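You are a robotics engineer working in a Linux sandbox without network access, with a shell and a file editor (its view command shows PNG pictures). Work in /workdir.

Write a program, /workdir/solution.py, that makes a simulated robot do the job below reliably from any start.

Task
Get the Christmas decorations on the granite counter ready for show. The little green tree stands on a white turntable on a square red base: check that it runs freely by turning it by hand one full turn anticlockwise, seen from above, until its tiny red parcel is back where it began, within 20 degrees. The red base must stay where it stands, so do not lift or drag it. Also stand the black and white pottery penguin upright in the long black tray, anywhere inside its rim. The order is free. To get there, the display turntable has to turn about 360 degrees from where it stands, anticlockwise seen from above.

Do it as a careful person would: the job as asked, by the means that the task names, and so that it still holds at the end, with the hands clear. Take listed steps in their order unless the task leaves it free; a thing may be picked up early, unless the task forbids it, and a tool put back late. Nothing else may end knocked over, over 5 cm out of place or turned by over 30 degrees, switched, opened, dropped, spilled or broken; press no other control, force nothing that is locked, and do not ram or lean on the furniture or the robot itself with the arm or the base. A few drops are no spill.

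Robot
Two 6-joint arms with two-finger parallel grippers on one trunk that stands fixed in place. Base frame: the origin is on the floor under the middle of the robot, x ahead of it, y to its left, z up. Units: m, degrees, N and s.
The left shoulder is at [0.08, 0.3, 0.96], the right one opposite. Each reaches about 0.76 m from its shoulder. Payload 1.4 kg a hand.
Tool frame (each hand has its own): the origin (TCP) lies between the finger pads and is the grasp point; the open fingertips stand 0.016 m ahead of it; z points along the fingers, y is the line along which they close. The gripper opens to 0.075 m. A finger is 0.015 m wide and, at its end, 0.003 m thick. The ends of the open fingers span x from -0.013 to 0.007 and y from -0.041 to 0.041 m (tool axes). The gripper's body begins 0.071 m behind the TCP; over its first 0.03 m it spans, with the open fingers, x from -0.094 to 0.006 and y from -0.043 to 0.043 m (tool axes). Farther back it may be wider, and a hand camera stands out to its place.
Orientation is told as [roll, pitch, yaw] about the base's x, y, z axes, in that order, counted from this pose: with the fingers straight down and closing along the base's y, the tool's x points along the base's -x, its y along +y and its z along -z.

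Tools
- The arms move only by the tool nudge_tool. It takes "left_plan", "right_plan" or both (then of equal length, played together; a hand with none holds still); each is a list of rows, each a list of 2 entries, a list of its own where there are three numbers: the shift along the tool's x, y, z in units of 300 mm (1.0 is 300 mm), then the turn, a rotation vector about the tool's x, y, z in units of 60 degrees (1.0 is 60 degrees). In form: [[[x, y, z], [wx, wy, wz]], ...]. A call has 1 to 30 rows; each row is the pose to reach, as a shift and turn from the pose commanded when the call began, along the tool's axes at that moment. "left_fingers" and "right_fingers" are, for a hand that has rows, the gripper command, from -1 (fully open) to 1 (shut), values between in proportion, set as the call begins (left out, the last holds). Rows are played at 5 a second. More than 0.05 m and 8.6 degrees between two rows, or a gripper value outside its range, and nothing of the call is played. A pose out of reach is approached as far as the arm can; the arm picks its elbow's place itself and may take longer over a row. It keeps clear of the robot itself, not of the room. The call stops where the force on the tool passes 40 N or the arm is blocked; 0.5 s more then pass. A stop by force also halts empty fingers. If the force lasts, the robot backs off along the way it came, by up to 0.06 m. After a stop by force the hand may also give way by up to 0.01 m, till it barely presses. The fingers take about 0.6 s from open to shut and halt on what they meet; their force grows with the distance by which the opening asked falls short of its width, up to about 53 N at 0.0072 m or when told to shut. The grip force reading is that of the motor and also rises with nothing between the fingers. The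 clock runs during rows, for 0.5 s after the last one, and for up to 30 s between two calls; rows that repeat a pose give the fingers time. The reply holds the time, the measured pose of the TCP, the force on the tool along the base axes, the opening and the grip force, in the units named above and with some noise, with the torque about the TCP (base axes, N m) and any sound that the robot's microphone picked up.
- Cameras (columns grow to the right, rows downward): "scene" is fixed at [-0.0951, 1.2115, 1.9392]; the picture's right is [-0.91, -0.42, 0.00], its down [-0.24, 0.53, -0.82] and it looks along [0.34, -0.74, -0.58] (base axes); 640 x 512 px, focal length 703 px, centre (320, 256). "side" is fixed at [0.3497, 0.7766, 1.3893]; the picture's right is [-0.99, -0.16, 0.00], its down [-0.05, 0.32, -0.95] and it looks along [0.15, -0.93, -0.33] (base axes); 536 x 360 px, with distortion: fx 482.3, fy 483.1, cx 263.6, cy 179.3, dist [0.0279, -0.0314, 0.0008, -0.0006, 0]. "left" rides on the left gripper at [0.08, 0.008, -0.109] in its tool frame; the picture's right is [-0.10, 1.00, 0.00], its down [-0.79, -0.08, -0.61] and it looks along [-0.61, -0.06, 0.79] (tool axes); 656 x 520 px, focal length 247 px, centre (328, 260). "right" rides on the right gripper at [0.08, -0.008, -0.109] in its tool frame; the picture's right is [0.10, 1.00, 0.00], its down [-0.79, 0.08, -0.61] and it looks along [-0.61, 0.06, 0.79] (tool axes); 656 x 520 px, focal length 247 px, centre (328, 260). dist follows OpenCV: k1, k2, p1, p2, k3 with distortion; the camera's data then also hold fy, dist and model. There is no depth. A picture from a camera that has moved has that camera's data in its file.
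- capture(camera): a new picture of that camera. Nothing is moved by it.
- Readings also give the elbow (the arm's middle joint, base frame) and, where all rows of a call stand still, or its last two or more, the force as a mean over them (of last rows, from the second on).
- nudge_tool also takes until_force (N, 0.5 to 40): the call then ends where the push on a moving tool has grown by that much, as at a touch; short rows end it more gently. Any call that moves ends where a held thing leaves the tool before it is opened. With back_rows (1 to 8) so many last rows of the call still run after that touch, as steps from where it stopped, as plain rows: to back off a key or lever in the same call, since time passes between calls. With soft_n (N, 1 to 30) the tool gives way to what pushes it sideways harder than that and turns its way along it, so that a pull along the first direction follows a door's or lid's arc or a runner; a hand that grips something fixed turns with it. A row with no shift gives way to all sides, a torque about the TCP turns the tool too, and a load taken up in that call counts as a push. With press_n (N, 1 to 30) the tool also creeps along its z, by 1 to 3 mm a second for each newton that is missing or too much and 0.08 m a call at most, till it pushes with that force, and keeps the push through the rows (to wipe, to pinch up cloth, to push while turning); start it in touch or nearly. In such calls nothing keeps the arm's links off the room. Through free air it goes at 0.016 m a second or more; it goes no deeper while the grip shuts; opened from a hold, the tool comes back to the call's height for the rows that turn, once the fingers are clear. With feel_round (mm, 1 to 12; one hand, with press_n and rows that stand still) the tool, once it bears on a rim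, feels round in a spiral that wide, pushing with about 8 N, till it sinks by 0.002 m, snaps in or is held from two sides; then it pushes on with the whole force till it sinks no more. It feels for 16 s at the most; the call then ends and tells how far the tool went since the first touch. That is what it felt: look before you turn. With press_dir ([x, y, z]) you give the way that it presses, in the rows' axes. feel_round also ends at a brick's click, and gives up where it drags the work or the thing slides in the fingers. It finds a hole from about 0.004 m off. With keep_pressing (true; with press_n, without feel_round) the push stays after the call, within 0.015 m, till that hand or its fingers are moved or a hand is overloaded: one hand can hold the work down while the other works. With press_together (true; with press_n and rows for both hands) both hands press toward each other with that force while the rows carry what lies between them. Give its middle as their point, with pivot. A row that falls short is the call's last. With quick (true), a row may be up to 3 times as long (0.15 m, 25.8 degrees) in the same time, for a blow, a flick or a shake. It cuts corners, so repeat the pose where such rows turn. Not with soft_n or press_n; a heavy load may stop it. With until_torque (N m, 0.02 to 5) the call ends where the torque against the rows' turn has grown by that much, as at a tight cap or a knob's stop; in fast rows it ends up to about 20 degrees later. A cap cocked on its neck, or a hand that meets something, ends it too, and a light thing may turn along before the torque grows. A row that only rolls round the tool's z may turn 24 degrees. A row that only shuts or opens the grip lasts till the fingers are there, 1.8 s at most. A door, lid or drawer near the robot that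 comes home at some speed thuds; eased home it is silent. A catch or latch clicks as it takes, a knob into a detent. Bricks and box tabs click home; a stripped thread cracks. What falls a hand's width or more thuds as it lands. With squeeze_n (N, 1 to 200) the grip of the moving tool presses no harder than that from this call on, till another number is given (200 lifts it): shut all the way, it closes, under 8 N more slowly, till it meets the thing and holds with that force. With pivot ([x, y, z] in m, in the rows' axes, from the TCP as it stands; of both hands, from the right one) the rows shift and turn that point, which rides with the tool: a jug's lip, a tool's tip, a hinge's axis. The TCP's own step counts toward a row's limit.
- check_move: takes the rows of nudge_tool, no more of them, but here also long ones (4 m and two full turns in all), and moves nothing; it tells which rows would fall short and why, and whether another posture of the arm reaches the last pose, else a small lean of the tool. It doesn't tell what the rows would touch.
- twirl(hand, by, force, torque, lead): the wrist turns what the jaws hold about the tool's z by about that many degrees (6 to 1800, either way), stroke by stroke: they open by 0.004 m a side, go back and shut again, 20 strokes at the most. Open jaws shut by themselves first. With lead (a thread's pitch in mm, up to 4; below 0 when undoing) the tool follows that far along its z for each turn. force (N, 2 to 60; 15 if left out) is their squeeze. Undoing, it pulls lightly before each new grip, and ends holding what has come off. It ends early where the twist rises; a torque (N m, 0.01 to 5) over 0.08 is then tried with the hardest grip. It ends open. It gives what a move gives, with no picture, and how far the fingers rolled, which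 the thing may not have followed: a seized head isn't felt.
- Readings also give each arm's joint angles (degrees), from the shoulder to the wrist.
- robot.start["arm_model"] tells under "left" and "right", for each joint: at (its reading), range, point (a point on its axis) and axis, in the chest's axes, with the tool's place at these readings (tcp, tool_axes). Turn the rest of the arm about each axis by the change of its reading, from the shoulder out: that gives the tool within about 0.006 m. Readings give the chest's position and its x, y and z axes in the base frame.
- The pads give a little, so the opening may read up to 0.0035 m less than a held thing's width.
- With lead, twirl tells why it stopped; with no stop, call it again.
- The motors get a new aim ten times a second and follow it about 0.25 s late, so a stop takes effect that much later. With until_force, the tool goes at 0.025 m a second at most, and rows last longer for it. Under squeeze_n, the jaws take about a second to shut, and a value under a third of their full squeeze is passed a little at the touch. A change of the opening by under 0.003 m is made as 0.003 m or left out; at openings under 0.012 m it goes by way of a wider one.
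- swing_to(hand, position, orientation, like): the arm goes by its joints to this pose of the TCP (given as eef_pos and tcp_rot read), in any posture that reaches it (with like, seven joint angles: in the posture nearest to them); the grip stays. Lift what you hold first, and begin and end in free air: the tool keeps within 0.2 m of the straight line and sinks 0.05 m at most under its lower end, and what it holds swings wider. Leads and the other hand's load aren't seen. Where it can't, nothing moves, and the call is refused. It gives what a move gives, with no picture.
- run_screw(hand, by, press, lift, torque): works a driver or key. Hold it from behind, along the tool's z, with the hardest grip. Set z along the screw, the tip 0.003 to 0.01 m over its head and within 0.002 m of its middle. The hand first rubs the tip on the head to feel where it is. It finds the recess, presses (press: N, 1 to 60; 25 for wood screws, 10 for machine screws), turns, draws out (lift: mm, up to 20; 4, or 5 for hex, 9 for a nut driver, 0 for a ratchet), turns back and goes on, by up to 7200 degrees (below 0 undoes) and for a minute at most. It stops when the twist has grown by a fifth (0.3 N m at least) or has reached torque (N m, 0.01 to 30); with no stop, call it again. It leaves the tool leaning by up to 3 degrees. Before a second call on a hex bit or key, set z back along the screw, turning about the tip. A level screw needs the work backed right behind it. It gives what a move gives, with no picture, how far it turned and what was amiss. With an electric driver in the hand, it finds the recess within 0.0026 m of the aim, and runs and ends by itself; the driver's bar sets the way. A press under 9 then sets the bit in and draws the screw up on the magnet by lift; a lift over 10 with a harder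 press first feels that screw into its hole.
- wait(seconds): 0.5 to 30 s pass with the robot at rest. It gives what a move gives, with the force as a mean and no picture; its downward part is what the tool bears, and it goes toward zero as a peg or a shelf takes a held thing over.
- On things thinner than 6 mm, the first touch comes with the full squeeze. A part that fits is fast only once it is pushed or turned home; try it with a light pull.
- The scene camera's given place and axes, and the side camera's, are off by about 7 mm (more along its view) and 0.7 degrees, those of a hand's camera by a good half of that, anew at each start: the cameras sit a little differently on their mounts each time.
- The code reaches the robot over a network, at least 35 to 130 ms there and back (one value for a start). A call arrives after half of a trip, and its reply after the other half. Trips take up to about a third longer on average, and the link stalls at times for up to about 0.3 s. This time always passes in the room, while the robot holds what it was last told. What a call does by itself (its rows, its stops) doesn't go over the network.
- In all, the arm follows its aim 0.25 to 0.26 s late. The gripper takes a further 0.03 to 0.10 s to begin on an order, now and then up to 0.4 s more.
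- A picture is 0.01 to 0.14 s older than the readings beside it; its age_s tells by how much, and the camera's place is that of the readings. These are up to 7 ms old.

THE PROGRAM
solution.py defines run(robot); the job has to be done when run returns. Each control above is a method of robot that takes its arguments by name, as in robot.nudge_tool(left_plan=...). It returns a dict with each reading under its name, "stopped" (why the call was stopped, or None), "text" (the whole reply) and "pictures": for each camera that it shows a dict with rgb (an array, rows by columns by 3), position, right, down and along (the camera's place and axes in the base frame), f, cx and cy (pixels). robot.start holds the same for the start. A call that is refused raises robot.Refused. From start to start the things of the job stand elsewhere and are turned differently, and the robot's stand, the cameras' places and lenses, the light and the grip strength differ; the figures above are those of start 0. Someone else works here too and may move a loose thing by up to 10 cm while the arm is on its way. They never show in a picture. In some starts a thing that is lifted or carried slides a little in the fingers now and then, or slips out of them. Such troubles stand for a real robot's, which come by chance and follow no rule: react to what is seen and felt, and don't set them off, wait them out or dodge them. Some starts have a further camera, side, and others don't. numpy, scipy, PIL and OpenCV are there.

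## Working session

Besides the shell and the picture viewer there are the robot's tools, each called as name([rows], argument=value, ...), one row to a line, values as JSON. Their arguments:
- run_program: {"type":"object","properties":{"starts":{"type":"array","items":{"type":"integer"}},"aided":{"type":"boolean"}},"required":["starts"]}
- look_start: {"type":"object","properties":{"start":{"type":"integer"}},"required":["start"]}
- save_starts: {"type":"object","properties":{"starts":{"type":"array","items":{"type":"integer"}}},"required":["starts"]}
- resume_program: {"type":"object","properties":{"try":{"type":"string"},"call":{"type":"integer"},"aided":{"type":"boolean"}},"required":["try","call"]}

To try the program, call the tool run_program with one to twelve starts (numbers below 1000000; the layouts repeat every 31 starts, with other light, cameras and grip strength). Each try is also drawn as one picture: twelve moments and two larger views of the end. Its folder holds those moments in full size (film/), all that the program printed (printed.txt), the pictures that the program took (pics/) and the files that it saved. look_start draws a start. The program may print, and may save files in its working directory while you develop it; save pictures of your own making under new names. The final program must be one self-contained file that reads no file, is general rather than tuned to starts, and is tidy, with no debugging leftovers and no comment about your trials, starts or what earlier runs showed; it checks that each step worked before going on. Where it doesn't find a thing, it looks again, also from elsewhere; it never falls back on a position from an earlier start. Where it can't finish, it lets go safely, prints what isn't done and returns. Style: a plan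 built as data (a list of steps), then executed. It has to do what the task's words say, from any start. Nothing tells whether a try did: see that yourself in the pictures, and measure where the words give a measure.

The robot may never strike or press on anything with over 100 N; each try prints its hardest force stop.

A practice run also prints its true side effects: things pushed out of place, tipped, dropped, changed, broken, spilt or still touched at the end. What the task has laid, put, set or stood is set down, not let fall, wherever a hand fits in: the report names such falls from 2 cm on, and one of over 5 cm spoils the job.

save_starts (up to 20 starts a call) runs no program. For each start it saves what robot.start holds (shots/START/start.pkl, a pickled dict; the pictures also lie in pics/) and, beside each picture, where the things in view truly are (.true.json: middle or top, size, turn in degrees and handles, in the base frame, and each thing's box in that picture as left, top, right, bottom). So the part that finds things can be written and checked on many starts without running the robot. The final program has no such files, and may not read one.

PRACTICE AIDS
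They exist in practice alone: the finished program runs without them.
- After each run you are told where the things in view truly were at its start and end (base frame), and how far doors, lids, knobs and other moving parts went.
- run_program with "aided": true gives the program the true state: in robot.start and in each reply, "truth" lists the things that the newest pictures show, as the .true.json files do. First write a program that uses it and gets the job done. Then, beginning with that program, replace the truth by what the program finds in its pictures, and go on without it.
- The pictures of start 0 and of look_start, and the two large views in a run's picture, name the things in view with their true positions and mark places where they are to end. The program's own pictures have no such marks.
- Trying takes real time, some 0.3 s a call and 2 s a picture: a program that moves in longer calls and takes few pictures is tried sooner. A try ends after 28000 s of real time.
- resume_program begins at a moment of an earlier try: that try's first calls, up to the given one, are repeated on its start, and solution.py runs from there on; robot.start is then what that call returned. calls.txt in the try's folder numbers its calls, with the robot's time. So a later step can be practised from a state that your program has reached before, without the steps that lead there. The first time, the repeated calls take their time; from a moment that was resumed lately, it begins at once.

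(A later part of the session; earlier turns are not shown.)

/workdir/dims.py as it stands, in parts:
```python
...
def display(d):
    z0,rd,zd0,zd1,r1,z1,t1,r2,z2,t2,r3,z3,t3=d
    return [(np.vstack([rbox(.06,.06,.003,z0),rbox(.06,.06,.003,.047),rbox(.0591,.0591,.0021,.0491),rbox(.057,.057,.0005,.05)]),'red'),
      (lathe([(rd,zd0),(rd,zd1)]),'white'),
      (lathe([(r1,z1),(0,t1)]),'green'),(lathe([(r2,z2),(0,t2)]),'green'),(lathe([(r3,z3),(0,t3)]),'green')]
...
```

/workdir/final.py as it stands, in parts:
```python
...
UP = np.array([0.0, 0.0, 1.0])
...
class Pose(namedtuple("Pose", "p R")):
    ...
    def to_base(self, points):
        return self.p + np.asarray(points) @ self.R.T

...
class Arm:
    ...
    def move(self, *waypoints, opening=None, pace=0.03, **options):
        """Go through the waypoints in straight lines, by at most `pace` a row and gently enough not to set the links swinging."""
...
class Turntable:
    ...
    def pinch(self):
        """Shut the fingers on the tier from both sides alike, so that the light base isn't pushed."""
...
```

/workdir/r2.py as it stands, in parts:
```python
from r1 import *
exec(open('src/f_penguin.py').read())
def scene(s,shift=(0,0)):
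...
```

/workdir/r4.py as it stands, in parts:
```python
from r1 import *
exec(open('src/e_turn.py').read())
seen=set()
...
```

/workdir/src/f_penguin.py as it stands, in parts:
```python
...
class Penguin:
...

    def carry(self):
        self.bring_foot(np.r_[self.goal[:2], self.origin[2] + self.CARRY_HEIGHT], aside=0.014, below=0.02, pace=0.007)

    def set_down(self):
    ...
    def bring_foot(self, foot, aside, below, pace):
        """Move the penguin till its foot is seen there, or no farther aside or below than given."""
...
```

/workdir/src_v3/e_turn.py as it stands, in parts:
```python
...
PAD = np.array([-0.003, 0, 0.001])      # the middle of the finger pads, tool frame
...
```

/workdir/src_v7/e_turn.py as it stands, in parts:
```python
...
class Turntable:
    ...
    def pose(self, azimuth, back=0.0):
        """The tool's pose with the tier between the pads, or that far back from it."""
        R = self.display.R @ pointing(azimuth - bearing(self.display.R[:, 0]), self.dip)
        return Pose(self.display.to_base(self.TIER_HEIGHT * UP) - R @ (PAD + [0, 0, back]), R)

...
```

```bash
cd /workdir && for s in 69 75; do grep -B4 -A6 "^>>> Lift" runs/035_start$s/out.txt | cut -c1-200; echo; done; for s in 72 75 88; do grep -B6 -A2 "^>>> Turn round" runs/035_start$s/out.txt | cut -c1-190; echo; done
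```

```text
    follow penguin: [ 0.7344 -0.1618  0.9382] tilt 3 q 0.82 l 0.28 yaw -99 head in tool [-4.6 -6.6  0.6] | true None None None
#71 t=183.9 grip r at [ 0.7305 -0.1606  1.0363] dip 22 az 0 lag [-0.2 -1.5  7.1] [-0.1 -0.5 -0.3] F [-4.1, -2.4, 0.6] w 0.0411 g 28.5 el 36.9 
    follow penguin: [ 0.7344 -0.1598  0.9392] tilt 2 q 0.87 l 0.23 yaw -98 head in tool [-3.8  0.5 -0.3] | true None None None
#73 t=187.3 lift/bring_foot r at [ 0.7245 -0.1629  1.0934] dip 17 az 1 lag [  5.    3.  -18.8] [-0.3  0.8 -0.4] F [-3.0, -1.3, -1.0] w 0.0358 g 0.0 el 33.0 stopped in row 12 (right hand): the held thi
>>> Lift: the right arm fell short (stopped in row 12 (right hand): the held thing left the tool; the commanded pose is now the measured one).
#74 t=190.3 withdraw/let_go r at [ 0.7226 -0.1606  1.0925] dip 18 az 2 lag [-1.9  2.3 -0.9] [0.  0.5 0.5] F [-3.4, -1.2, -1.1] w 0.0619 g 0.0 el 32.7 
#75 t=194.5 withdraw/let_go r at [ 0.6636 -0.1609  1.1466] dip 18 az 1 lag [ 3.3 -0.8 -8.2] [-0.7  1.   0.3] F [6.6, 0.8, 3.6] w 0.0619 g 0.0 el 48.3 
#76 t=199.6 withdraw/park_all/park r at [ 0.3118 -0.2103  1.0038] dip 79 az -0 lag [ 1.8 -0.3  3.8] [-0.1 -1.1  0.4] F [-0.6, 0.2, 1.6] w 0.0619 g 0.1 el 99.6 
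#77 t=203.8 survey/seek/bring r at [ 0.3108 -0.2099  1.0014] dip 80 az 0 lag [0.8 0.1 1.4] [ 0.  -0.2  0.2] F [-1.2, -0.4, 0.0] w 0.0 g 30.6 el 99.8 
#78 t=206.9 survey/seek/bring r at [ 0.3799 -0.171   1.1442] dip 42 az 12 lag [-0.1 -1.  -5.8] [-0.3  1.5 -0.2] F [-0.2, 0.3, -2.4] w 0.0 g 30.9 el 84.7 
    find penguin: [ 0.7432 -0.1578  0.9325] tilt 1 q 0.92 l 0.50 yaw -98 head in tool [-160.8  -62.9  339.7] | true None None None
--
    follow penguin: [ 0.7343 -0.1621  0.9377] tilt 2 q 0.89 l 0.65 yaw -99 head in tool [-9.8 -0.3  4.6] | true None None None
#94 t=256.1 grip r at [ 0.7271 -0.1619  1.0302] dip 19 az -17 lag [ 0.8 -0.9  7.3] [ 0.1 -0.8 -0.2] F [4.1, 1.6, 2.4] w 0.0458 g 26.1 el 33.1 
    follow penguin: [ 0.7343 -0.1606  0.9388] tilt 2 q 0.88 l 0.32 yaw -99 head in tool [-10.5   0.2   2.1] | true None None None
#96 t=259.4 lift/bring_foot r at [ 0.7216 -0.1642  1.0844] dip 15 az -16 lag [  7.3   1.4 -20.2] [-0.3  0.6 -0. ] F [-0.5, 0.4, -0.7] w 0.0358 g 0.2 el 30.7 stopped in row 11 (right hand): the held th
>>> Lift: the right arm fell short (stopped in row 11 (right hand): the held thing left the tool; the commanded pose is now the measured one).
#97 t=261.4 withdraw/let_go r at [ 0.722  -0.1639  1.0828] dip 15 az -16 lag [ 0.4  0.3 -1.6] [-0.   0.1 -0.1] F [4.0, 1.2, 1.6] w 0.0749 g 0.1 el 31.0 
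#98 t=264.9 withdraw/let_go r at [ 0.6667 -0.1453  1.1377] dip 15 az -16 lag [ 4.1 -0.3 -7.6] [-0.5  0.8  0.3] F [12.2, 3.6, 5.3] w 0.0749 g 0.1 el 41.9 
#99 t=270.2 withdraw/park_all/park r at [ 0.3111 -0.2089  1.0036] dip 79 az 0 lag [1.1 1.1 3.6] [ 0.  -0.8  0.2] F [-1.7, 0.4, 0.9] w 0.0749 g 0.0 el 99.6 
#100 t=274.8 survey/seek/bring r at [ 0.3103 -0.2095  1.0026] dip 80 az 0 lag [0.3 0.5 2.6] [ 0.  -0.5  0.2] F [-0.9, 0.1, -0.3] w 0.0 g 9.9 el 99.7 
#101 t=277.9 survey/seek/bring r at [ 0.3806 -0.1702  1.1434] dip 42 az 12 lag [ 0.6 -0.2 -6.6] [-0.2  1.5 -0.1] F [0.9, 0.4, -1.8] w 0.0 g 10.3 el 84.8 
    find penguin: [ 0.7285 -0.1444  0.9366] tilt 4 q 0.96 l 0.73 yaw -166 head in tool [-159.9  -50.5  331.7] | true None None None

    follow penguin: [0.7265 0.0554 0.9333] tilt 1 q 0.75 l 0.57 yaw -88 head in tool [-1.7 -0.9  3.4] | true None None None
#85 t=223.3 grip l at [0.7247 0.0564 1.031 ] dip 10 az 0 lag [ 0.1 -0.5 -9.7] [0.4 0.7 0.1] F [0.8, -0.2, -0.5] w 0.0413 g 30.0 el 43.9 
    follow penguin: [0.7267 0.0554 0.9334] tilt 1 q 0.71 l 0.37 yaw -88 head in tool [-3.7 -0.4  2.7] | true None None None
#87 t=226.0 lift/bring_foot l at [0.7258 0.0541 1.0711] dip 8 az -0 lag [ -1.1  -1.4 -18.3] [ 0.3  0.5 -0.2] F [3.6, -1.3, 2.3] w 0.0362 g 0.1 el 37.3 stopped in row 8 (left hand): the held thing left
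>>> Lift: the left arm fell short (stopped in row 8 (left hand): the held thing left the tool; the commanded pose is now the measured one).
#88 t=228.0 withdraw/let_go l at [0.7259 0.054  1.0706] dip 8 az -0 lag [ 0.1 -0.1 -0.5] [ 0.  0. -0.] F [-0.4, -0.9, 0.4] w 0.0749 g 0.1 el 37.2 
#89 t=232.9 withdraw/let_go l at [0.6671 0.0542 1.1195] dip 8 az 0 lag [  4.    0.1 -13.6] [ 1.2  1.3 -0. ] F [6.8, -3.8, 2.1] w 0.0749 g 0.0 el 55.9 
#90 t=238.3 withdraw/park_all/park l at [0.3109 0.2703 1.0013] dip 80 az 2 lag [0.9 0.3 1.3] [ 0.3 -0.4 -0. ] F [2.2, -0.1, 3.0] w 0.0749 g 0.0 el 102.7 
#91 t=240.1 survey/seek/bring r at [ 0.3109 -0.2098  1.0022] dip 79 az -2 lag [0.9 0.2 2.2] [-0.4 -0.9  0.2] F [-1.0, 1.1, 0.2] w 0.0 g 37.6 el 99.9 
#92 t=243.2 survey/seek/bring r at [ 0.3776 -0.1692  1.1446] dip 42 az 11 lag [-2.4  0.8 -5.4] [-0.7  0.9 -0.1] F [-0.4, -1.4, -2.4] w 0.0 g 37.8 el 85.4 
    find penguin: [0.7164 0.0598 0.8912] tilt 4 q 0.93 l 0.56 yaw -84 head in tool [-145.   159.6  387.4] | true None None None

    follow tree display: [0.5505 0.2673 0.9414] tilt 2 q 0.92 l 0.54 tier in tool [-0.   0.3 -4. ] | true None None None
    TURNED 283.0 true None base None None
#41 t=93.4 turn_round/stroke/swing l at [0.5431 0.2658 1.0629] dip 34 az -5 lag [ 0.  -2.  -4.2] [0.1 0.7 0.1] F [0.8, -0.8, -0.4] w 0.0749 g 0.0 el 93.3 
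    follow tree display: [0.5535 0.2711 0.9446] tilt 3 q 0.95 l 0.51 tier in tool [-9.1  3.6 -2.6] | true None None None
#43 t=95.5 turn_round/stroke/pinch l at [0.5434 0.2702 1.0633] dip 34 az -5 lag [ 0.  -1.3 -3.8] [0.1 0.7 0.3] F [0.4, -0.5, -0.6] w 0.0749 g 0.1 el 93.3 
#44 t=98.5 turn_round/stroke/pinch l at [0.5475 0.2692 1.0687] dip 32 az -5 lag [ 4.1 -2.3  1.6] [-0.  -0.9 -0.2] F [1.0, -1.0, -0.6] w 0.0361 g 6.4 el 93.1 stopped in row 1 (left hand): the
>>> Turn round: the left arm fell short (stopped in row 1 (left hand): the held thing left the tool; the commanded pose is now the measured one).
#45 t=100.5 withdraw l at [0.5479 0.269  1.0689] dip 32 az -5 lag [ 0.4 -0.2  0.2] [-0.1 -0.1 -0.1] F [0.9, 0.3, 0.0] w 0.0749 g 0.1 el 93.2 
#46 t=103.5 withdraw l at [0.4664 0.2759 1.1115] dip 32 az -5 lag [ 3.6 -0.9 -0.4] [-0.1 -0.2  0.4] F [2.1, -1.3, 2.3] w 0.0749 g 0.1 el 99.5 

#36 t=84.7 turn_round/stroke l at [0.5994 0.2886 1.0583] dip 35 az 37 lag [-0.9 -1.   3.8] [-0.1 -0.4 -0.6] F [-4.1, 2.0, -1.7] w 0.0744 g 0.1 el 57.0 
    follow tree display: [0.5985 0.2903 0.9321] tilt 1 q 0.94 l 0.54 tier in tool [-1.9 -0.   0.4] | true None None None
    TURNED 278.8 true None base None None
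#38 t=88.5 turn_round/stroke/swing l at [0.5984 0.2891 1.0526] dip 36 az -3 lag [ 0.4 -1.3 -5.3] [-0.   0.4  0.3] F [0.1, -0.7, -1.5] w 0.0744 g 0.0 el 75.4 
    follow tree display: [0.6006 0.2917 0.9315] tilt 1 q 0.94 l 0.53 tier in tool [-7.2  1.6 -1.2] | true None None None
#40 t=92.4 turn_round/stroke/pinch l at [0.6009 0.2897 1.0574] dip 35 az -3 lag [ 2.9 -0.7 -0.5] [ 0.2 -0.5  0.1] F [1.0, 0.1, 0.5] w 0.0355 g 8.3 el 75.0 stopped in row 3 (left hand): the h
>>> Turn round: the left arm fell short (stopped in row 3 (left hand): the held thing left the tool; the commanded pose is now the measured one).
#41 t=94.4 withdraw l at [0.6009 0.2893 1.0573] dip 35 az -3 lag [ 0.  -0.4 -0.1] [0. 0. 0.] F [0.8, 0.2, -0.3] w 0.0746 g 0.0 el 75.0 
#42 t=97.4 withdraw l at [0.52   0.2943 1.0998] dip 36 az -3 lag [ 4.5 -0.1 -1.8] [-0.  -0.2  0.1] F [4.0, -0.9, 2.1] w 0.0746 g 0.1 el 86.4 

#8 t=15.9 reach_tree l at [0.5957 0.3322 1.0551] dip 36 az 45 lag [-3.  -1.1  4.3] [ 0.1 -0.4  0.4] F [-4.6, 0.3, -1.8] w 0.075 g 0.0 el 51.5 
    follow tree display: [0.5933 0.3381 0.9266] tilt 5 q 0.93 l 0.54 tier in tool [-3.3 -3.3  6.4] | true None None None
    TURNED 0.0 true None base None None
#10 t=20.9 turn_round/stroke/swing l at [0.6009 0.3358 1.0506] dip 39 az -31 lag [-0.5 -1.1  2.4] [ 0.1 -0.5  0.3] F [-6.2, -1.6, -3.2] w 0.075 g 0.1 el 52.4 
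    follow tree display: [0.6004 0.334  0.9262] tilt 2 q 0.93 l 0.60 tier in tool [-5.8 -2.   2.3] | true None None None
#12 t=25.0 turn_round/stroke/pinch l at [0.6013 0.3339 1.0544] dip 39 az -32 lag [-0.1 -3.   6.2] [-0.2 -0.8 -0.7] F [0.5, -0.1, -0.8] w 0.036 g 13.1 el 51.1 stopped in row 5 (left hand): th
>>> Turn round: the left arm fell short (stopped in row 5 (left hand): the held thing left the tool; the commanded pose is now the measured one).
#13 t=27.2 withdraw l at [0.6011 0.3333 1.0535] dip 39 az -32 lag [-0.2 -0.6 -0.9] [-0.   0.1  0. ] F [3.0, 0.4, 2.0] w 0.075 g 0.1 el 51.3 
#14 t=30.2 withdraw l at [0.5318 0.3742 1.0917] dip 40 az -33 lag [ 3.8 -0.5 -8.3] [-0.2  1.3  0.7] F [0.3, -0.2, -2.5] w 0.075 g 0.1 el 56.8 
```

View /workdir/runs/035_start67/film.png

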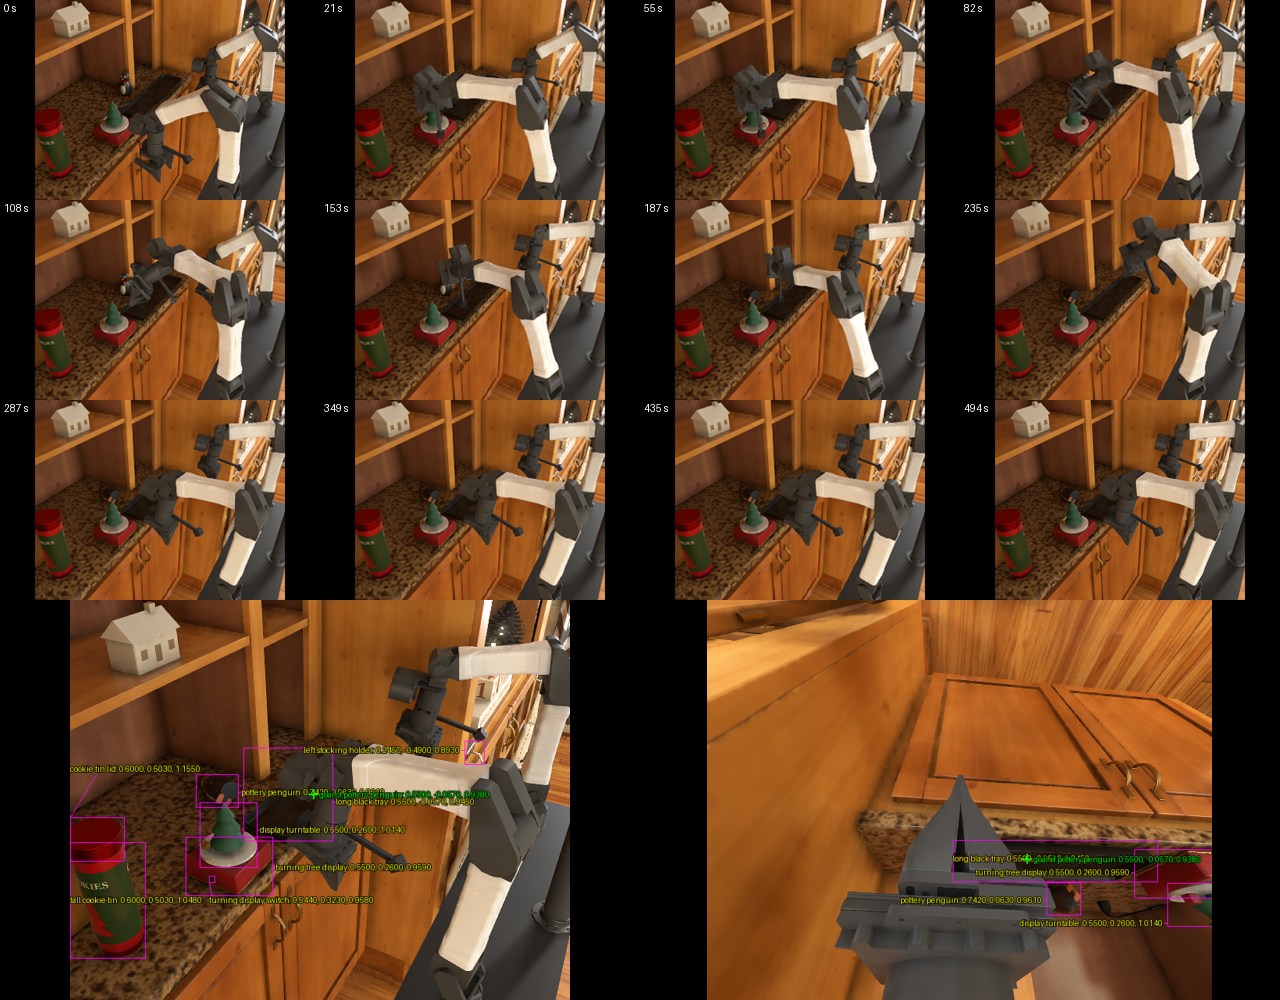

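```bash
cd /workdir && for f in runs/*/out.txt; do grep -H "left the tool" $f | grep "^[^ ]*:#" | grep -v "turn_round\|pinch" | sed 's/out.txt://; s/lag.*stopped in/ /; s/runs\///' | cut -c1-130; done; echo; for f in runs/*/out.txt; do if grep -q " lift" $f; then echo $f; fi; done | wc -l; for f in runs/*/out.txt; do grep -c "pinch.*left the tool" $f; done | sort | uniq -c; grep -l "pinch" runs/*/out.txt | wc -l
```

```text
008_start16/#77 t=156.6 lift l at [0.6634 0.1775 1.0787] dip 24 az 22   row 7 (left hand): the held thing left the tool; the comma
008_start7/#67 t=123.8 lift r at [ 0.7333 -0.1672  1.0878] dip 16 az 3   row 7 (right hand): the held thing left the tool; the com
008_start7/#129 t=227.7 lift r at [ 0.7298 -0.162   1.0788] dip 17 az 13   row 8 (right hand): the held thing left the tool; the c
009_start7/#79 t=153.0 set_down r at [ 0.6035 -0.1236  1.0874] dip 2 az 9   row 1 (right hand): the held thing left the tool; the 
011_start16/#48 t=95.7 withdraw/carry l at [0.4761 0.2414 1.0857] dip 38 az 7   row 9 (left hand): the held thing left the tool; t
011_start16/#48 t=95.7 withdraw/let_go l at [0.4761 0.2414 1.0857] dip 38 az 7   row 9 (left hand): the held thing left the tool; 
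012_start10/#18 t=40.4 lift l at [ 0.6888 -0.0048  1.0981] dip 13 az -30   row 8 (left hand): the held thing left the tool; the co
012_start10/#56 t=125.7 carry l at [0.6445 0.0078 1.1152] dip 14 az -29   row 5 (left hand): the held thing left the tool; the com
013_start30/#16 t=46.2 carry/bring_foot r at [ 0.6397 -0.139   1.0879] dip 20 az 19   row 4 (right hand): the held thing left the 
018_start7/#16 t=49.9 lift/bring_foot r at [ 0.7316 -0.1597  1.0734] dip 19 az 1   row 7 (right hand): the held thing left the too
018_start7/#35 t=107.4 lift/bring_foot r at [ 0.7374 -0.1568  1.1044] dip 14 az 1   row 7 (right hand): the held thing left the to
018_start7/#54 t=158.9 lift/bring_foot r at [ 0.736 -0.149  1.093] dip 14 az -5   row 7 (right hand): the held thing left the tool
023_start7/#63 t=160.9 lift/bring_foot r at [ 0.7257 -0.161   1.0957] dip 17 az 1   row 13 (right hand): the held thing left the t
023_start7/#82 t=219.7 lift/bring_foot r at [ 0.7259 -0.156   1.0854] dip 18 az 1   row 13 (right hand): the held thing left the t
035_start67/#68 t=187.3 carry/bring_foot l at [0.6117 0.0245 1.0887] dip 13 az -43   row 12 (left hand): the held thing left the t
035_start69/#73 t=187.3 lift/bring_foot r at [ 0.7245 -0.1629  1.0934] dip 17 az 1   row 12 (right hand): the held thing left the 
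035_start69/#96 t=259.4 lift/bring_foot r at [ 0.7216 -0.1642  1.0844] dip 15 az -16   row 11 (right hand): the held thing left th
035_start75/#87 t=226.0 lift/bring_foot l at [0.7258 0.0541 1.0711] dip 8 az -0   row 8 (left hand): the held thing left the tool;

61
     93 0
      3 1
35
```

```bash
cd /workdir && grep " grip\| lift\| carry\| set_down\| let_go" runs/035_start87/out.txt runs/035_start92/out.txt runs/035_start79/out.txt -h | cut -c1-170; cat runs/035_start67/printed.txt | head; grep -n "" runs/035_start67/calls.txt | sed -n 62,70p | cut -c1-250
```

```text
#62 t=167.0 grip r at [ 0.7397 -0.152   1.0311] dip 18 az 0 lag [-0.2  1.9 -7.9] [-0.2  0.7  0.3] F [4.7, 2.3, 0.4] w 0.0531 g 26.9 el 41.7 
#64 t=170.3 lift/bring_foot r at [ 0.7347 -0.1524  1.0687] dip 17 az 0 lag [ -4.5  -0.2 -20.2] [-1.1  3.5  0.2] F [3.9, 1.4, 0.9] w 0.0531 g 27.2 el 30.5 
#66 t=177.1 carry/bring_foot r at [ 0.6948 -0.1522  1.0658] dip 18 az 0 lag [ -1.   -1.7 -36.5] [-1.6  5.2  0.2] F [9.1, 2.4, -0.9] w 0.0527 g 26.5 el 59.3 
#67 t=183.4 carry/bring_foot r at [ 0.6014 -0.1518  1.0663] dip 17 az 0 lag [ -1.8  -1.8 -30.2] [-2.1  4.6  0.3] F [5.5, 1.3, -1.0] w 0.0527 g 26.9 el 92.5 
#69 t=187.3 set_down r at [ 0.6046 -0.1507  1.0404] dip 18 az 0 lag [ -6.   -2.3 -14.7] [-1.2  3.5  0. ] F [0.1, -0.7, -0.1] w 0.0527 g 27.0 el 95.6 
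#70 t=189.1 set_down/lower r at [ 0.6047 -0.1504  1.0356] dip 18 az 0 lag [ -5.9  -2.  -14.5] [-1.2  3.5  0. ] F [0.2, -0.3, 0.3] w 0.0527 g 26.7 el 96.4 
#71 t=190.8 set_down/lower r at [ 0.6052 -0.1505  1.0342] dip 17 az 0 lag [ -5.4  -2.1 -10.9] [-1.   2.9 -0. ] F [0.9, -0.1, 1.0] w 0.0527 g 27.0 el 97.2 
#72 t=192.6 set_down/lower r at [ 0.6062 -0.1503  1.0341] dip 16 az 0 lag [-4.4 -1.9 -6. ] [-0.7  2.1  0. ] F [0.0, -0.1, 0.7] w 0.0527 g 26.5 el 97.8 
#73 t=194.4 set_down/lower r at [ 0.6062 -0.1504  1.0338] dip 16 az 0 lag [ 0.  -0.1 -0.3] [-0.  -0.1 -0.1] F [1.0, -0.3, 1.5] w 0.0526 g 26.6 el 98.0 
#75 t=196.7 let_go r at [ 0.6062 -0.1504  1.0339] dip 16 az 0 lag [ 0.  -0.1 -0.2] [-0.  -0.1 -0.1] F [0.3, 0.7, -0.4] w 0.0666 g 0.2 el 98.0 
#76 t=200.6 let_go r at [ 0.5452 -0.1509  1.0896] dip 17 az 0 lag [ 3.9  0.8 -0.5] [-0.2 -0.1  0.1] F [4.1, 1.3, 0.6] w 0.0666 g 0.2 el 102.2 
#61 t=162.8 grip r at [ 0.6693 -0.1274  1.0239] dip 24 az 19 lag [ 0.5 -1.3 -9.5] [-0.3  1.1  0.1] F [2.9, 0.1, 0.7] w 0.0448 g 27.5 el 67.7 
#63 t=166.2 lift/bring_foot r at [ 0.6709 -0.1271  1.0622] dip 24 az 19 lag [ -5.2  -2.3 -19.4] [-0.9  3.5  0. ] F [-7.5, -1.8, -5.2] w 0.0446 g 27.0 el 58.0 
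#65 t=172.0 carry/bring_foot r at [ 0.6253 -0.1431  1.0614] dip 24 az 19 lag [ -4.    0.4 -31.9] [-1.1  5.3 -0.4] F [6.0, 1.7, -0.4] w 0.0446 g 26.4 el 77.9 
#66 t=177.2 carry/bring_foot r at [ 0.5472 -0.1711  1.0636] dip 24 az 19 lag [ -4.   -0.2 -24.8] [-0.9  4.5 -0.3] F [3.5, 0.9, -0.7] w 0.0446 g 26.5 el 102.0 
#68 t=180.8 set_down r at [ 0.5456 -0.1709  1.0321] dip 24 az 19 lag [ -8.2  -1.4 -15.6] [-0.7  3.4 -0.2] F [-0.4, 0.1, 1.0] w 0.0446 g 26.7 el 107.8 
#69 t=182.6 set_down/lower r at [ 0.5465 -0.1707  1.0277] dip 24 az 19 lag [ -7.3  -1.2 -15. ] [-0.8  3.6 -0.2] F [-0.4, 0.5, 0.2] w 0.0446 g 26.8 el 108.2 
#70 t=184.5 set_down/lower r at [ 0.548  -0.1704  1.0273] dip 23 az 19 lag [ -5.8  -0.9 -10.4] [-0.6  2.7 -0.2] F [0.5, 0.1, 1.0] w 0.0446 g 26.0 el 108.9 
#71 t=186.3 set_down/lower r at [ 0.5494 -0.1703  1.0269] dip 23 az 19 lag [-4.4 -0.8 -5.8] [-0.4  2.  -0.1] F [-0.5, 1.0, 2.4] w 0.0446 g 26.4 el 109.5 
#72 t=188.1 set_down/lower r at [ 0.5495 -0.1704  1.0267] dip 23 az 19 lag [ 0.1 -0.1 -0.2] [ 0.  -0.2 -0.1] F [0.2, -0.6, -0.5] w 0.0446 g 26.5 el 109.7 
#74 t=190.5 let_go r at [ 0.5495 -0.1702  1.0267] dip 23 az 19 lag [ 0.1  0.1 -0.2] [ 0.  -0.2 -0.1] F [-0.2, -0.8, 0.0] w 0.0746 g 0.1 el 109.7 
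#75 t=194.4 let_go r at [ 0.4907 -0.1886  1.0828] dip 23 az 19 lag [3.2 1.6 0.9] [ 0.3 -0.4 -0.1] F [3.5, 0.6, 1.1] w 0.0746 g 0.0 el 112.0 
#65 t=164.1 grip r at [ 0.6535 -0.1211  1.0239] dip 23 az 6 lag [ 1.5  2.3 -0.7] [0.1 0.2 0. ] F [0.5, 0.6, 0.5] w 0.0444 g 27.2 el 74.5 
#67 t=167.8 lift/bring_foot r at [ 0.6534 -0.1211  1.054 ] dip 23 az 6 lag [ -4.   -0.5 -38.2] [-1.7  4.5  0.1] F [-1.1, -0.2, -4.5] w 0.041 g 29.7 el 67.9 
#69 t=170.6 lift/bring_foot r at [ 0.6536 -0.123   1.063 ] dip 23 az 6 lag [ -2.4   0.3 -37.6] [-1.7  4.7  0.1] F [-1.5, 1.0, -4.3] w 0.041 g 29.6 el 65.9 
#71 t=175.2 carry/bring_foot r at [ 0.6127 -0.1285  1.0622] dip 23 az 6 lag [ -3.3  -2.9 -31.9] [-2.1  4.8  0.3] F [1.3, 0.4, -1.5] w 0.041 g 29.5 el 81.4 
#72 t=179.4 carry/bring_foot r at [ 0.5499 -0.1352  1.0638] dip 22 az 6 lag [ -2.6  -2.1 -26.8] [-1.9  4.5  0.3] F [4.6, 0.6, -1.3] w 0.041 g 29.4 el 98.9 
#74 t=183.3 set_down r at [ 0.5499 -0.1358  1.0366] dip 23 az 6 lag [ -6.8  -3.6 -13.8] [-1.2  3.3  0.1] F [-0.3, 0.2, 1.0] w 0.041 g 29.6 el 103.7 
#75 t=185.1 set_down/lower r at [ 0.5504 -0.1353  1.0333] dip 23 az 6 lag [ -6.3  -3.1 -12.1] [-1.1  3.2  0.2] F [-0.6, 0.6, 0.5] w 0.041 g 29.9 el 104.3 
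#76 t=186.9 set_down/lower r at [ 0.5513 -0.1351  1.032 ] dip 22 az 6 lag [-5.4 -2.9 -8.4] [-0.9  2.5  0.2] F [-0.5, -0.3, 0.6] w 0.041 g 29.3 el 105.2 
#77 t=188.7 set_down/lower r at [ 0.5527 -0.1341  1.0315] dip 21 az 6 lag [-4.  -1.9 -3.9] [-0.6  1.8  0.2] F [0.0, -0.6, 1.6] w 0.041 g 29.2 el 105.9 
#78 t=190.4 set_down/lower r at [ 0.5528 -0.1341  1.0312] dip 21 az 6 lag [ 0.1  0.  -0.3] [ 0.  -0.2 -0. ] F [-0.8, -0.1, 0.1] w 0.041 g 29.4 el 106.1 
#80 t=193.0 let_go r at [ 0.5528 -0.1341  1.0312] dip 21 az 6 lag [ 0.1  0.  -0.3] [ 0.  -0.2 -0. ] F [-0.9, -0.3, -0.1] w 0.0749 g 0.0 el 106.1 
#81 t=196.8 let_go r at [ 0.4926 -0.1409  1.0881] dip 21 az 6 lag [4.4 1.2 1.5] [ 0.  -0.6  0.1] F [2.6, 1.1, 0.3] w 0.0749 g 0.1 el 108.3 
The turntable has turned by 363 degrees; its base is 1 mm from where it stood.
Carry: the left arm fell short (stopped in row 12 (left hand): the held thing left the tool; the commanded pose is now the measured one).
Survey: can't find the penguin and the tray.
Survey: can't find the penguin and the tray.
Survey: can't find the penguin and the tray.
Survey: can't find the penguin and the tray.
Survey: can't find the penguin and the tray.
Survey: can't find the penguin and the tray.
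Survey: can't find the penguin and the tray.
Not done: stand the penguin in the tray.
62:62 169.0 s capture
63:63 172.7 s nudge_tool
64:64 172.8 s capture
65:65 176.6 s nudge_tool
66:66 176.7 s capture
67:67 183.8 s nudge_tool
68:68 187.3 s nudge_tool
69:69 189.3 s nudge_tool
70:70 193.4 s nudge_tool
```

```bash
cd /workdir && python - <<'EOF'
p='src/f_penguin.py'; s=open(p).read()
s=s.replace('''    def carry(self):
        self.bring_foot(np.r_[self.goal[:2], self.origin[2] + self.CARRY_HEIGHT], aside=0.014, below=0.02, pace=0.007)''','''    def carry(self):
        """Cross the rim in one even move."""
        self.bring_foot(np.r_[self.goal[:2], self.origin[2] + self.CARRY_HEIGHT], aside=0.014, below=0.02, pace=0.022)''')
open(p,'w').write(s)
p='src/e_turn.py'; s=open(p).read()
s=s.replace("self.display.to_base(self.TIER_HEIGHT * UP) - R @ (PAD + [0, 0, back]), R)","self.display.to_base(self.TIER_HEIGHT * UP) - back * R[:, 2], R)")
open(p,'w').write(s)
p='src/g_plan.py'; s=open(p).read()
s=s.replace("tries=4","tries=6")
open(p,'w').write(s)
EOF
sh mk.sh x3.py
```

```text
(no output)
```

run_program(starts=[67,7,10,16,88,75], aided=true)

```text
start 67: the program ran to its end; ended at 96 s after 32 calls; force stops 0; side effects: none; picture: runs/036_start67/film.png
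truly, at the start (base frame, m): display turntable middle [0.55, 0.257, 1.014], turned to 0.0 degrees (shut 0.0, open 360.0); pottery penguin middle [0.683, -0.006, 0.994], turned -171.0 degrees; black tray top [0.55, -0.057, 0.938], turned -90.0 degrees; left stocking holder middle [0.245, -0.49, 0.893], turned -90.0 degrees; turning display switch middle [0.545, 0.321, 0.958], slid to 0.0 (shut 0.0, open 0.01); turning tree display middle [0.55, 0.258, 0.959], turned -90.0 degrees; stocking loop middle [0.21, -0.491, 0.844], turned -91.0 degrees; long black tray middle [0.55, -0.057, 0.945], turned -90.0 degrees; tall cookie tin middle [0.6, 0.503, 1.048], turned -90.0 degrees; left christmas stocking middle [0.212, -0.488, 0.558], its own corners [[0.249, -0.392, 0.457], [0.196, -0.53, 0.342], [0.167, -0.602, 0.735], [0.212, -0.488, 0.821]], 20% lying open; near cupboard left door middle [0.493, 0.448, 0.509], turned to 0.0 degrees (shut 0.0, open 88.0)
truly, at the end (base frame, m): display turntable middle [0.55, 0.257, 1.014], turned to 0.0 degrees (shut 0.0, open 360.0); pottery penguin middle [0.549, 0.054, 0.998], turned -168.0 degrees; black tray top [0.55, -0.057, 0.938], turned -90.0 degrees; turning tree display middle [0.55, 0.258, 0.959], turned -90.0 degrees; turning display switch middle [0.545, 0.321, 0.958], slid to 0.0 (shut 0.0, open 0.01); long black tray middle [0.55, -0.057, 0.945], turned -90.0 degrees; left stocking holder middle [0.245, -0.49, 0.893], turned -90.0 degrees; stocking loop middle [0.21, -0.491, 0.844], turned -91.0 degrees; tall cookie tin middle [0.6, 0.503, 1.048], turned -90.0 degrees; cookie tin lid middle [0.6, 0.503, 1.155], turned -90.0 degrees
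truly, parts that move: display turntable turns from 0 (shut) to 360 (open) degrees: 0 at the start, 0 to 0 on the way, 0 at the end; turning display switch slides from 0 (shut) to 10 (open) mm: 0 at the start, 0 to 0 on the way, 0 at the end; near cupboard left door turns from 0 (shut) to 88 (open) degrees: 0 at the start, 0 to 0 on the way, 0 at the end
The penguin stands in the tray, 3 mm from its middle line.

start 7: the program ran to its end; ended at 90 s after 31 calls; force stops 0; side effects: none; picture: runs/036_start7/film.png
truly, at the start (base frame, m): display turntable middle [0.6, 0.079, 1.014], turned to 0.0 degrees (shut 0.0, open 360.0); pottery penguin middle [0.727, -0.164, 0.994], turned -98.0 degrees; black tray top [0.6, -0.235, 0.938], turned -90.0 degrees; long black tray middle [0.6, -0.235, 0.945], turned -90.0 degrees; tall cookie tin middle [0.65, 0.325, 1.048], turned -90.0 degrees; turning tree display middle [0.6, 0.08, 0.959], turned -90.0 degrees; left stocking holder middle [0.295, -0.64, 0.893], turned -90.0 degrees; stocking loop middle [0.26, -0.641, 0.844], turned -91.0 degrees; cookie tin lid middle [0.65, 0.325, 1.155], turned -90.0 degrees; large pine cone middle [0.445, -0.685, 1.011], turned -90.0 degrees; near cupboard left door middle [0.543, 0.298, 0.509], turned to 0.0 degrees (shut 0.0, open 88.0); near cupboard right door middle [0.543, -0.22, 0.509], turned to 0.0 degrees (shut 0.0, open 88.0)
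truly, at the end (base frame, m): display turntable middle [0.6, 0.079, 1.014], turned to 0.0 degrees (shut 0.0, open 360.0); pottery penguin middle [0.603, -0.119, 0.998], turned -98.0 degrees; black tray top [0.6, -0.235, 0.938], turned -90.0 degrees; tall cookie tin middle [0.65, 0.325, 1.048], turned -90.0 degrees; long black tray middle [0.6, -0.235, 0.945], turned -90.0 degrees; turning tree display middle [0.6, 0.08, 0.959], turned -90.0 degrees; cookie tin lid middle [0.65, 0.325, 1.155], turned -90.0 degrees; near cupboard left door middle [0.543, 0.298, 0.509], turned to 0.0 degrees (shut 0.0, open 88.0); left stocking holder middle [0.295, -0.64, 0.893], turned -90.0 degrees
truly, parts that move: display turntable turns from 0 (shut) to 360 (open) degrees: 0 at the start, 0 to 0 on the way, 0 at the end; near cupboard left door turns from 0 (shut) to 88 (open) degrees: 0 at the start, 0 to 0 on the way, 0 at the end; near cupboard right door turns from 0 (shut) to 88 (open) degrees: 0 at the start, 0 to 0 on the way, 0 at the end
The penguin stands in the tray, 5 mm from its middle line.

start 10: the program ran to its end; ended at 95 s after 32 calls; force stops 0; side effects: none; picture: runs/036_start10/film.png
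truly, at the start (base frame, m): display turntable middle [0.55, 0.268, 1.014], turned to 0.0 degrees (shut 0.0, open 360.0); pottery penguin middle [0.686, -0.007, 0.994], turned 142.0 degrees; black tray top [0.545, -0.06, 0.938], turned -94.0 degrees; left stocking holder middle [0.245, -0.49, 0.893], turned -90.0 degrees; turning display switch middle [0.545, 0.332, 0.958], slid to 0.0 (shut 0.0, open 0.01); turning tree display middle [0.55, 0.269, 0.959], turned -90.0 degrees; long black tray middle [0.545, -0.06, 0.945], turned -94.0 degrees; tall cookie tin middle [0.6, 0.514, 1.048], turned -90.0 degrees; left christmas stocking middle [0.212, -0.488, 0.558], its own corners [[0.249, -0.392, 0.457], [0.196, -0.53, 0.342], [0.167, -0.602, 0.735], [0.212, -0.488, 0.821]], 20% lying open; near cupboard left door middle [0.493, 0.448, 0.509], turned to 0.0 degrees (shut 0.0, open 88.0)
truly, at the end (base frame, m): display turntable middle [0.55, 0.268, 1.014], turned to 0.0 degrees (shut 0.0, open 360.0); pottery penguin middle [0.562, 0.047, 0.998], turned 141.0 degrees; black tray top [0.545, -0.06, 0.938], turned -94.0 degrees; turning tree display middle [0.55, 0.269, 0.959], turned -90.0 degrees; turning display switch middle [0.545, 0.332, 0.958], slid to 0.0 (shut 0.0, open 0.01); long black tray middle [0.545, -0.06, 0.945], turned -94.0 degrees; left stocking holder middle [0.245, -0.49, 0.893], turned -90.0 degrees; tall cookie tin middle [0.6, 0.514, 1.048], turned -90.0 degrees; cookie tin lid middle [0.6, 0.514, 1.155], turned -90.0 degrees
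truly, parts that move: display turntable turns from 0 (shut) to 360 (open) degrees: 0 at the start, 0 to 0 on the way, 0 at the end; turning display switch slides from 0 (shut) to 10 (open) mm: 0 at the start, 0 to 0 on the way, 0 at the end; near cupboard left door turns from 0 (shut) to 88 (open) degrees: 0 at the start, 0 to 0 on the way, 0 at the end
The penguin stands in the tray, 5 mm from its middle line.

start 16: the program ran to its end; ended at 89 s after 32 calls; force stops 0; side effects: none; picture: runs/036_start16/film.png
truly, at the start (base frame, m): display turntable middle [0.55, 0.271, 1.014], turned to 0.0 degrees (shut 0.0, open 360.0); pottery penguin middle [0.668, 0.09, 0.994], turned -9.0 degrees; black tray top [0.55, -0.043, 0.938], turned -90.0 degrees; left stocking holder middle [0.245, -0.54, 0.893], turned -90.0 degrees; turning tree display middle [0.55, 0.272, 0.959], turned -90.0 degrees; stocking loop middle [0.21, -0.541, 0.844], turned -91.0 degrees; long black tray middle [0.55, -0.043, 0.945], turned -90.0 degrees; tall cookie tin middle [0.6, 0.517, 1.048], turned -90.0 degrees; left christmas stocking middle [0.212, -0.538, 0.558], its own corners [[0.249, -0.442, 0.457], [0.196, -0.58, 0.342], [0.167, -0.652, 0.735], [0.212, -0.538, 0.821]], 20% lying open; near cupboard left door middle [0.493, 0.398, 0.509], turned to 0.0 degrees (shut 0.0, open 88.0)
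truly, at the end (base frame, m): display turntable middle [0.55, 0.271, 1.014], turned to 0.0 degrees (shut 0.0, open 360.0); pottery penguin middle [0.558, 0.066, 0.998], turned -10.0 degrees; black tray top [0.55, -0.043, 0.938], turned -90.0 degrees; turning tree display middle [0.55, 0.272, 0.959], turned -90.0 degrees; long black tray middle [0.55, -0.043, 0.945], turned -90.0 degrees; left stocking holder middle [0.245, -0.54, 0.893], turned -90.0 degrees; stocking loop middle [0.21, -0.541, 0.844], turned -91.0 degrees; tall cookie tin middle [0.6, 0.517, 1.048], turned -90.0 degrees; cookie tin lid middle [0.6, 0.517, 1.155], turned -90.0 degrees
truly, parts that move: display turntable turns from 0 (shut) to 360 (open) degrees: 0 at the start, 0 to 0 on the way, 0 at the end; near cupboard left door turns from 0 (shut) to 88 (open) degrees: 0 at the start, 0 to 0 on the way, 0 at the end
The penguin stands in the tray, 7 mm from its middle line.

start 88: the program ran to its end; ended at 144 s after 33 calls; force stops 0; side effects: none; picture: runs/036_start88/film.png
truly, at the start (base frame, m): display turntable middle [0.6, 0.331, 1.014], turned to 0.0 degrees (shut 0.0, open 360.0); pottery penguin middle [0.738, -0.011, 0.994], turned -157.0 degrees; black tray top [0.59, 0.008, 0.938], turned -89.0 degrees; turning tree display middle [0.6, 0.332, 0.959], turned -90.0 degrees; left stocking holder middle [0.295, -0.49, 0.893], turned -90.0 degrees; stocking loop middle [0.26, -0.491, 0.844], turned -91.0 degrees; long black tray middle [0.59, 0.008, 0.945], turned -89.0 degrees; tall cookie tin middle [0.65, 0.577, 1.048], turned -90.0 degrees; left christmas stocking middle [0.262, -0.488, 0.558], its own corners [[0.299, -0.392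, 0.457], [0.246, -0.53, 0.342], [0.217, -0.602, 0.735], [0.262, -0.488, 0.821]], 20% lying open; near cupboard left door middle [0.543, 0.448, 0.509], turned to 0.0 degrees (shut 0.0, open 88.0); near cupboard right door middle [0.543, -0.07, 0.509], turned to 0.0 degrees (shut 0.0, open 88.0)
truly, at the end (base frame, m): display turntable middle [0.6, 0.331, 1.014], turned to 0.0 degrees (shut 0.0, open 360.0); pottery penguin middle [0.738, -0.011, 0.994], turned -157.0 degrees; turning tree display middle [0.6, 0.332, 0.959], turned -90.0 degrees; left stocking holder middle [0.295, -0.49, 0.893], turned -90.0 degrees; stocking loop middle [0.26, -0.491, 0.844], turned -91.0 degrees; long black tray middle [0.59, 0.008, 0.945], turned -89.0 degrees; tall cookie tin middle [0.65, 0.577, 1.048], turned -90.0 degrees; near cupboard left door middle [0.543, 0.448, 0.509], turned to 0.0 degrees (shut 0.0, open 88.0)
truly, parts that move: display turntable turns from 0 (shut) to 360 (open) degrees: 0 at the start, 0 to 0 on the way, 0 at the end; near cupboard left door turns from 0 (shut) to 88 (open) degrees: 0 at the start, 0 to 0 on the way, 0 at the end; near cupboard right door turns from 0 (shut) to 88 (open) degrees: 0 at the start, 0 to 0 on the way, 0 at the end
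Approach: the penguin is no longer where it stood.
Approach: the penguin is no longer where it stood.
Approach: the penguin is no longer where it stood.
Not done: stand the penguin in the tray.

start 75: the program ran to its end; ended at 102 s after 34 calls; force stops 0; side effects: none; picture: runs/036_start75/film.png
truly, at the start (base frame, m): display turntable middle [0.6, 0.289, 1.014], turned to 0.0 degrees (shut 0.0, open 360.0); pottery penguin middle [0.721, 0.054, 0.994], turned -89.0 degrees; black tray top [0.588, -0.1, 0.938], turned 89.0 degrees; turning tree display middle [0.6, 0.29, 0.959], turned -90.0 degrees; long black tray middle [0.588, -0.1, 0.945], turned 89.0 degrees; tall cookie tin middle [0.65, 0.535, 1.048], turned -90.0 degrees; left christmas stocking middle [0.262, -0.538, 0.558], its own corners [[0.299, -0.442, 0.457], [0.246, -0.58, 0.342], [0.217, -0.652, 0.735], [0.262, -0.538, 0.821]], 20% lying open; near cupboard left door middle [0.543, 0.398, 0.509], turned to 0.0 degrees (shut 0.0, open 88.0); near cupboard right door middle [0.543, -0.12, 0.509], turned to 0.0 degrees (shut 0.0, open 88.0); cookie tin lid middle [0.65, 0.535, 1.155], turned -90.0 degrees
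truly, at the end (base frame, m): display turntable middle [0.6, 0.289, 1.014], turned to 0.0 degrees (shut 0.0, open 360.0); pottery penguin middle [0.581, 0.01, 0.998], turned -88.0 degrees; black tray top [0.588, -0.1, 0.938], turned 89.0 degrees; turning tree display middle [0.6, 0.29, 0.959], turned -90.0 degrees; long black tray middle [0.588, -0.1, 0.945], turned 89.0 degrees; tall cookie tin middle [0.65, 0.535, 1.048], turned -90.0 degrees
truly, parts that move: display turntable turns from 0 (shut) to 360 (open) degrees: 0 at the start, 0 to 0 on the way, 0 at the end; near cupboard left door turns from 0 (shut) to 88 (open) degrees: 0 at the start, 0 to 0 on the way, 0 at the end; near cupboard right door turns from 0 (shut) to 88 (open) degrees: 0 at the start, 0 to 0 on the way, 0 at the end
The penguin stands in the tray, 10 mm from its middle line.
```

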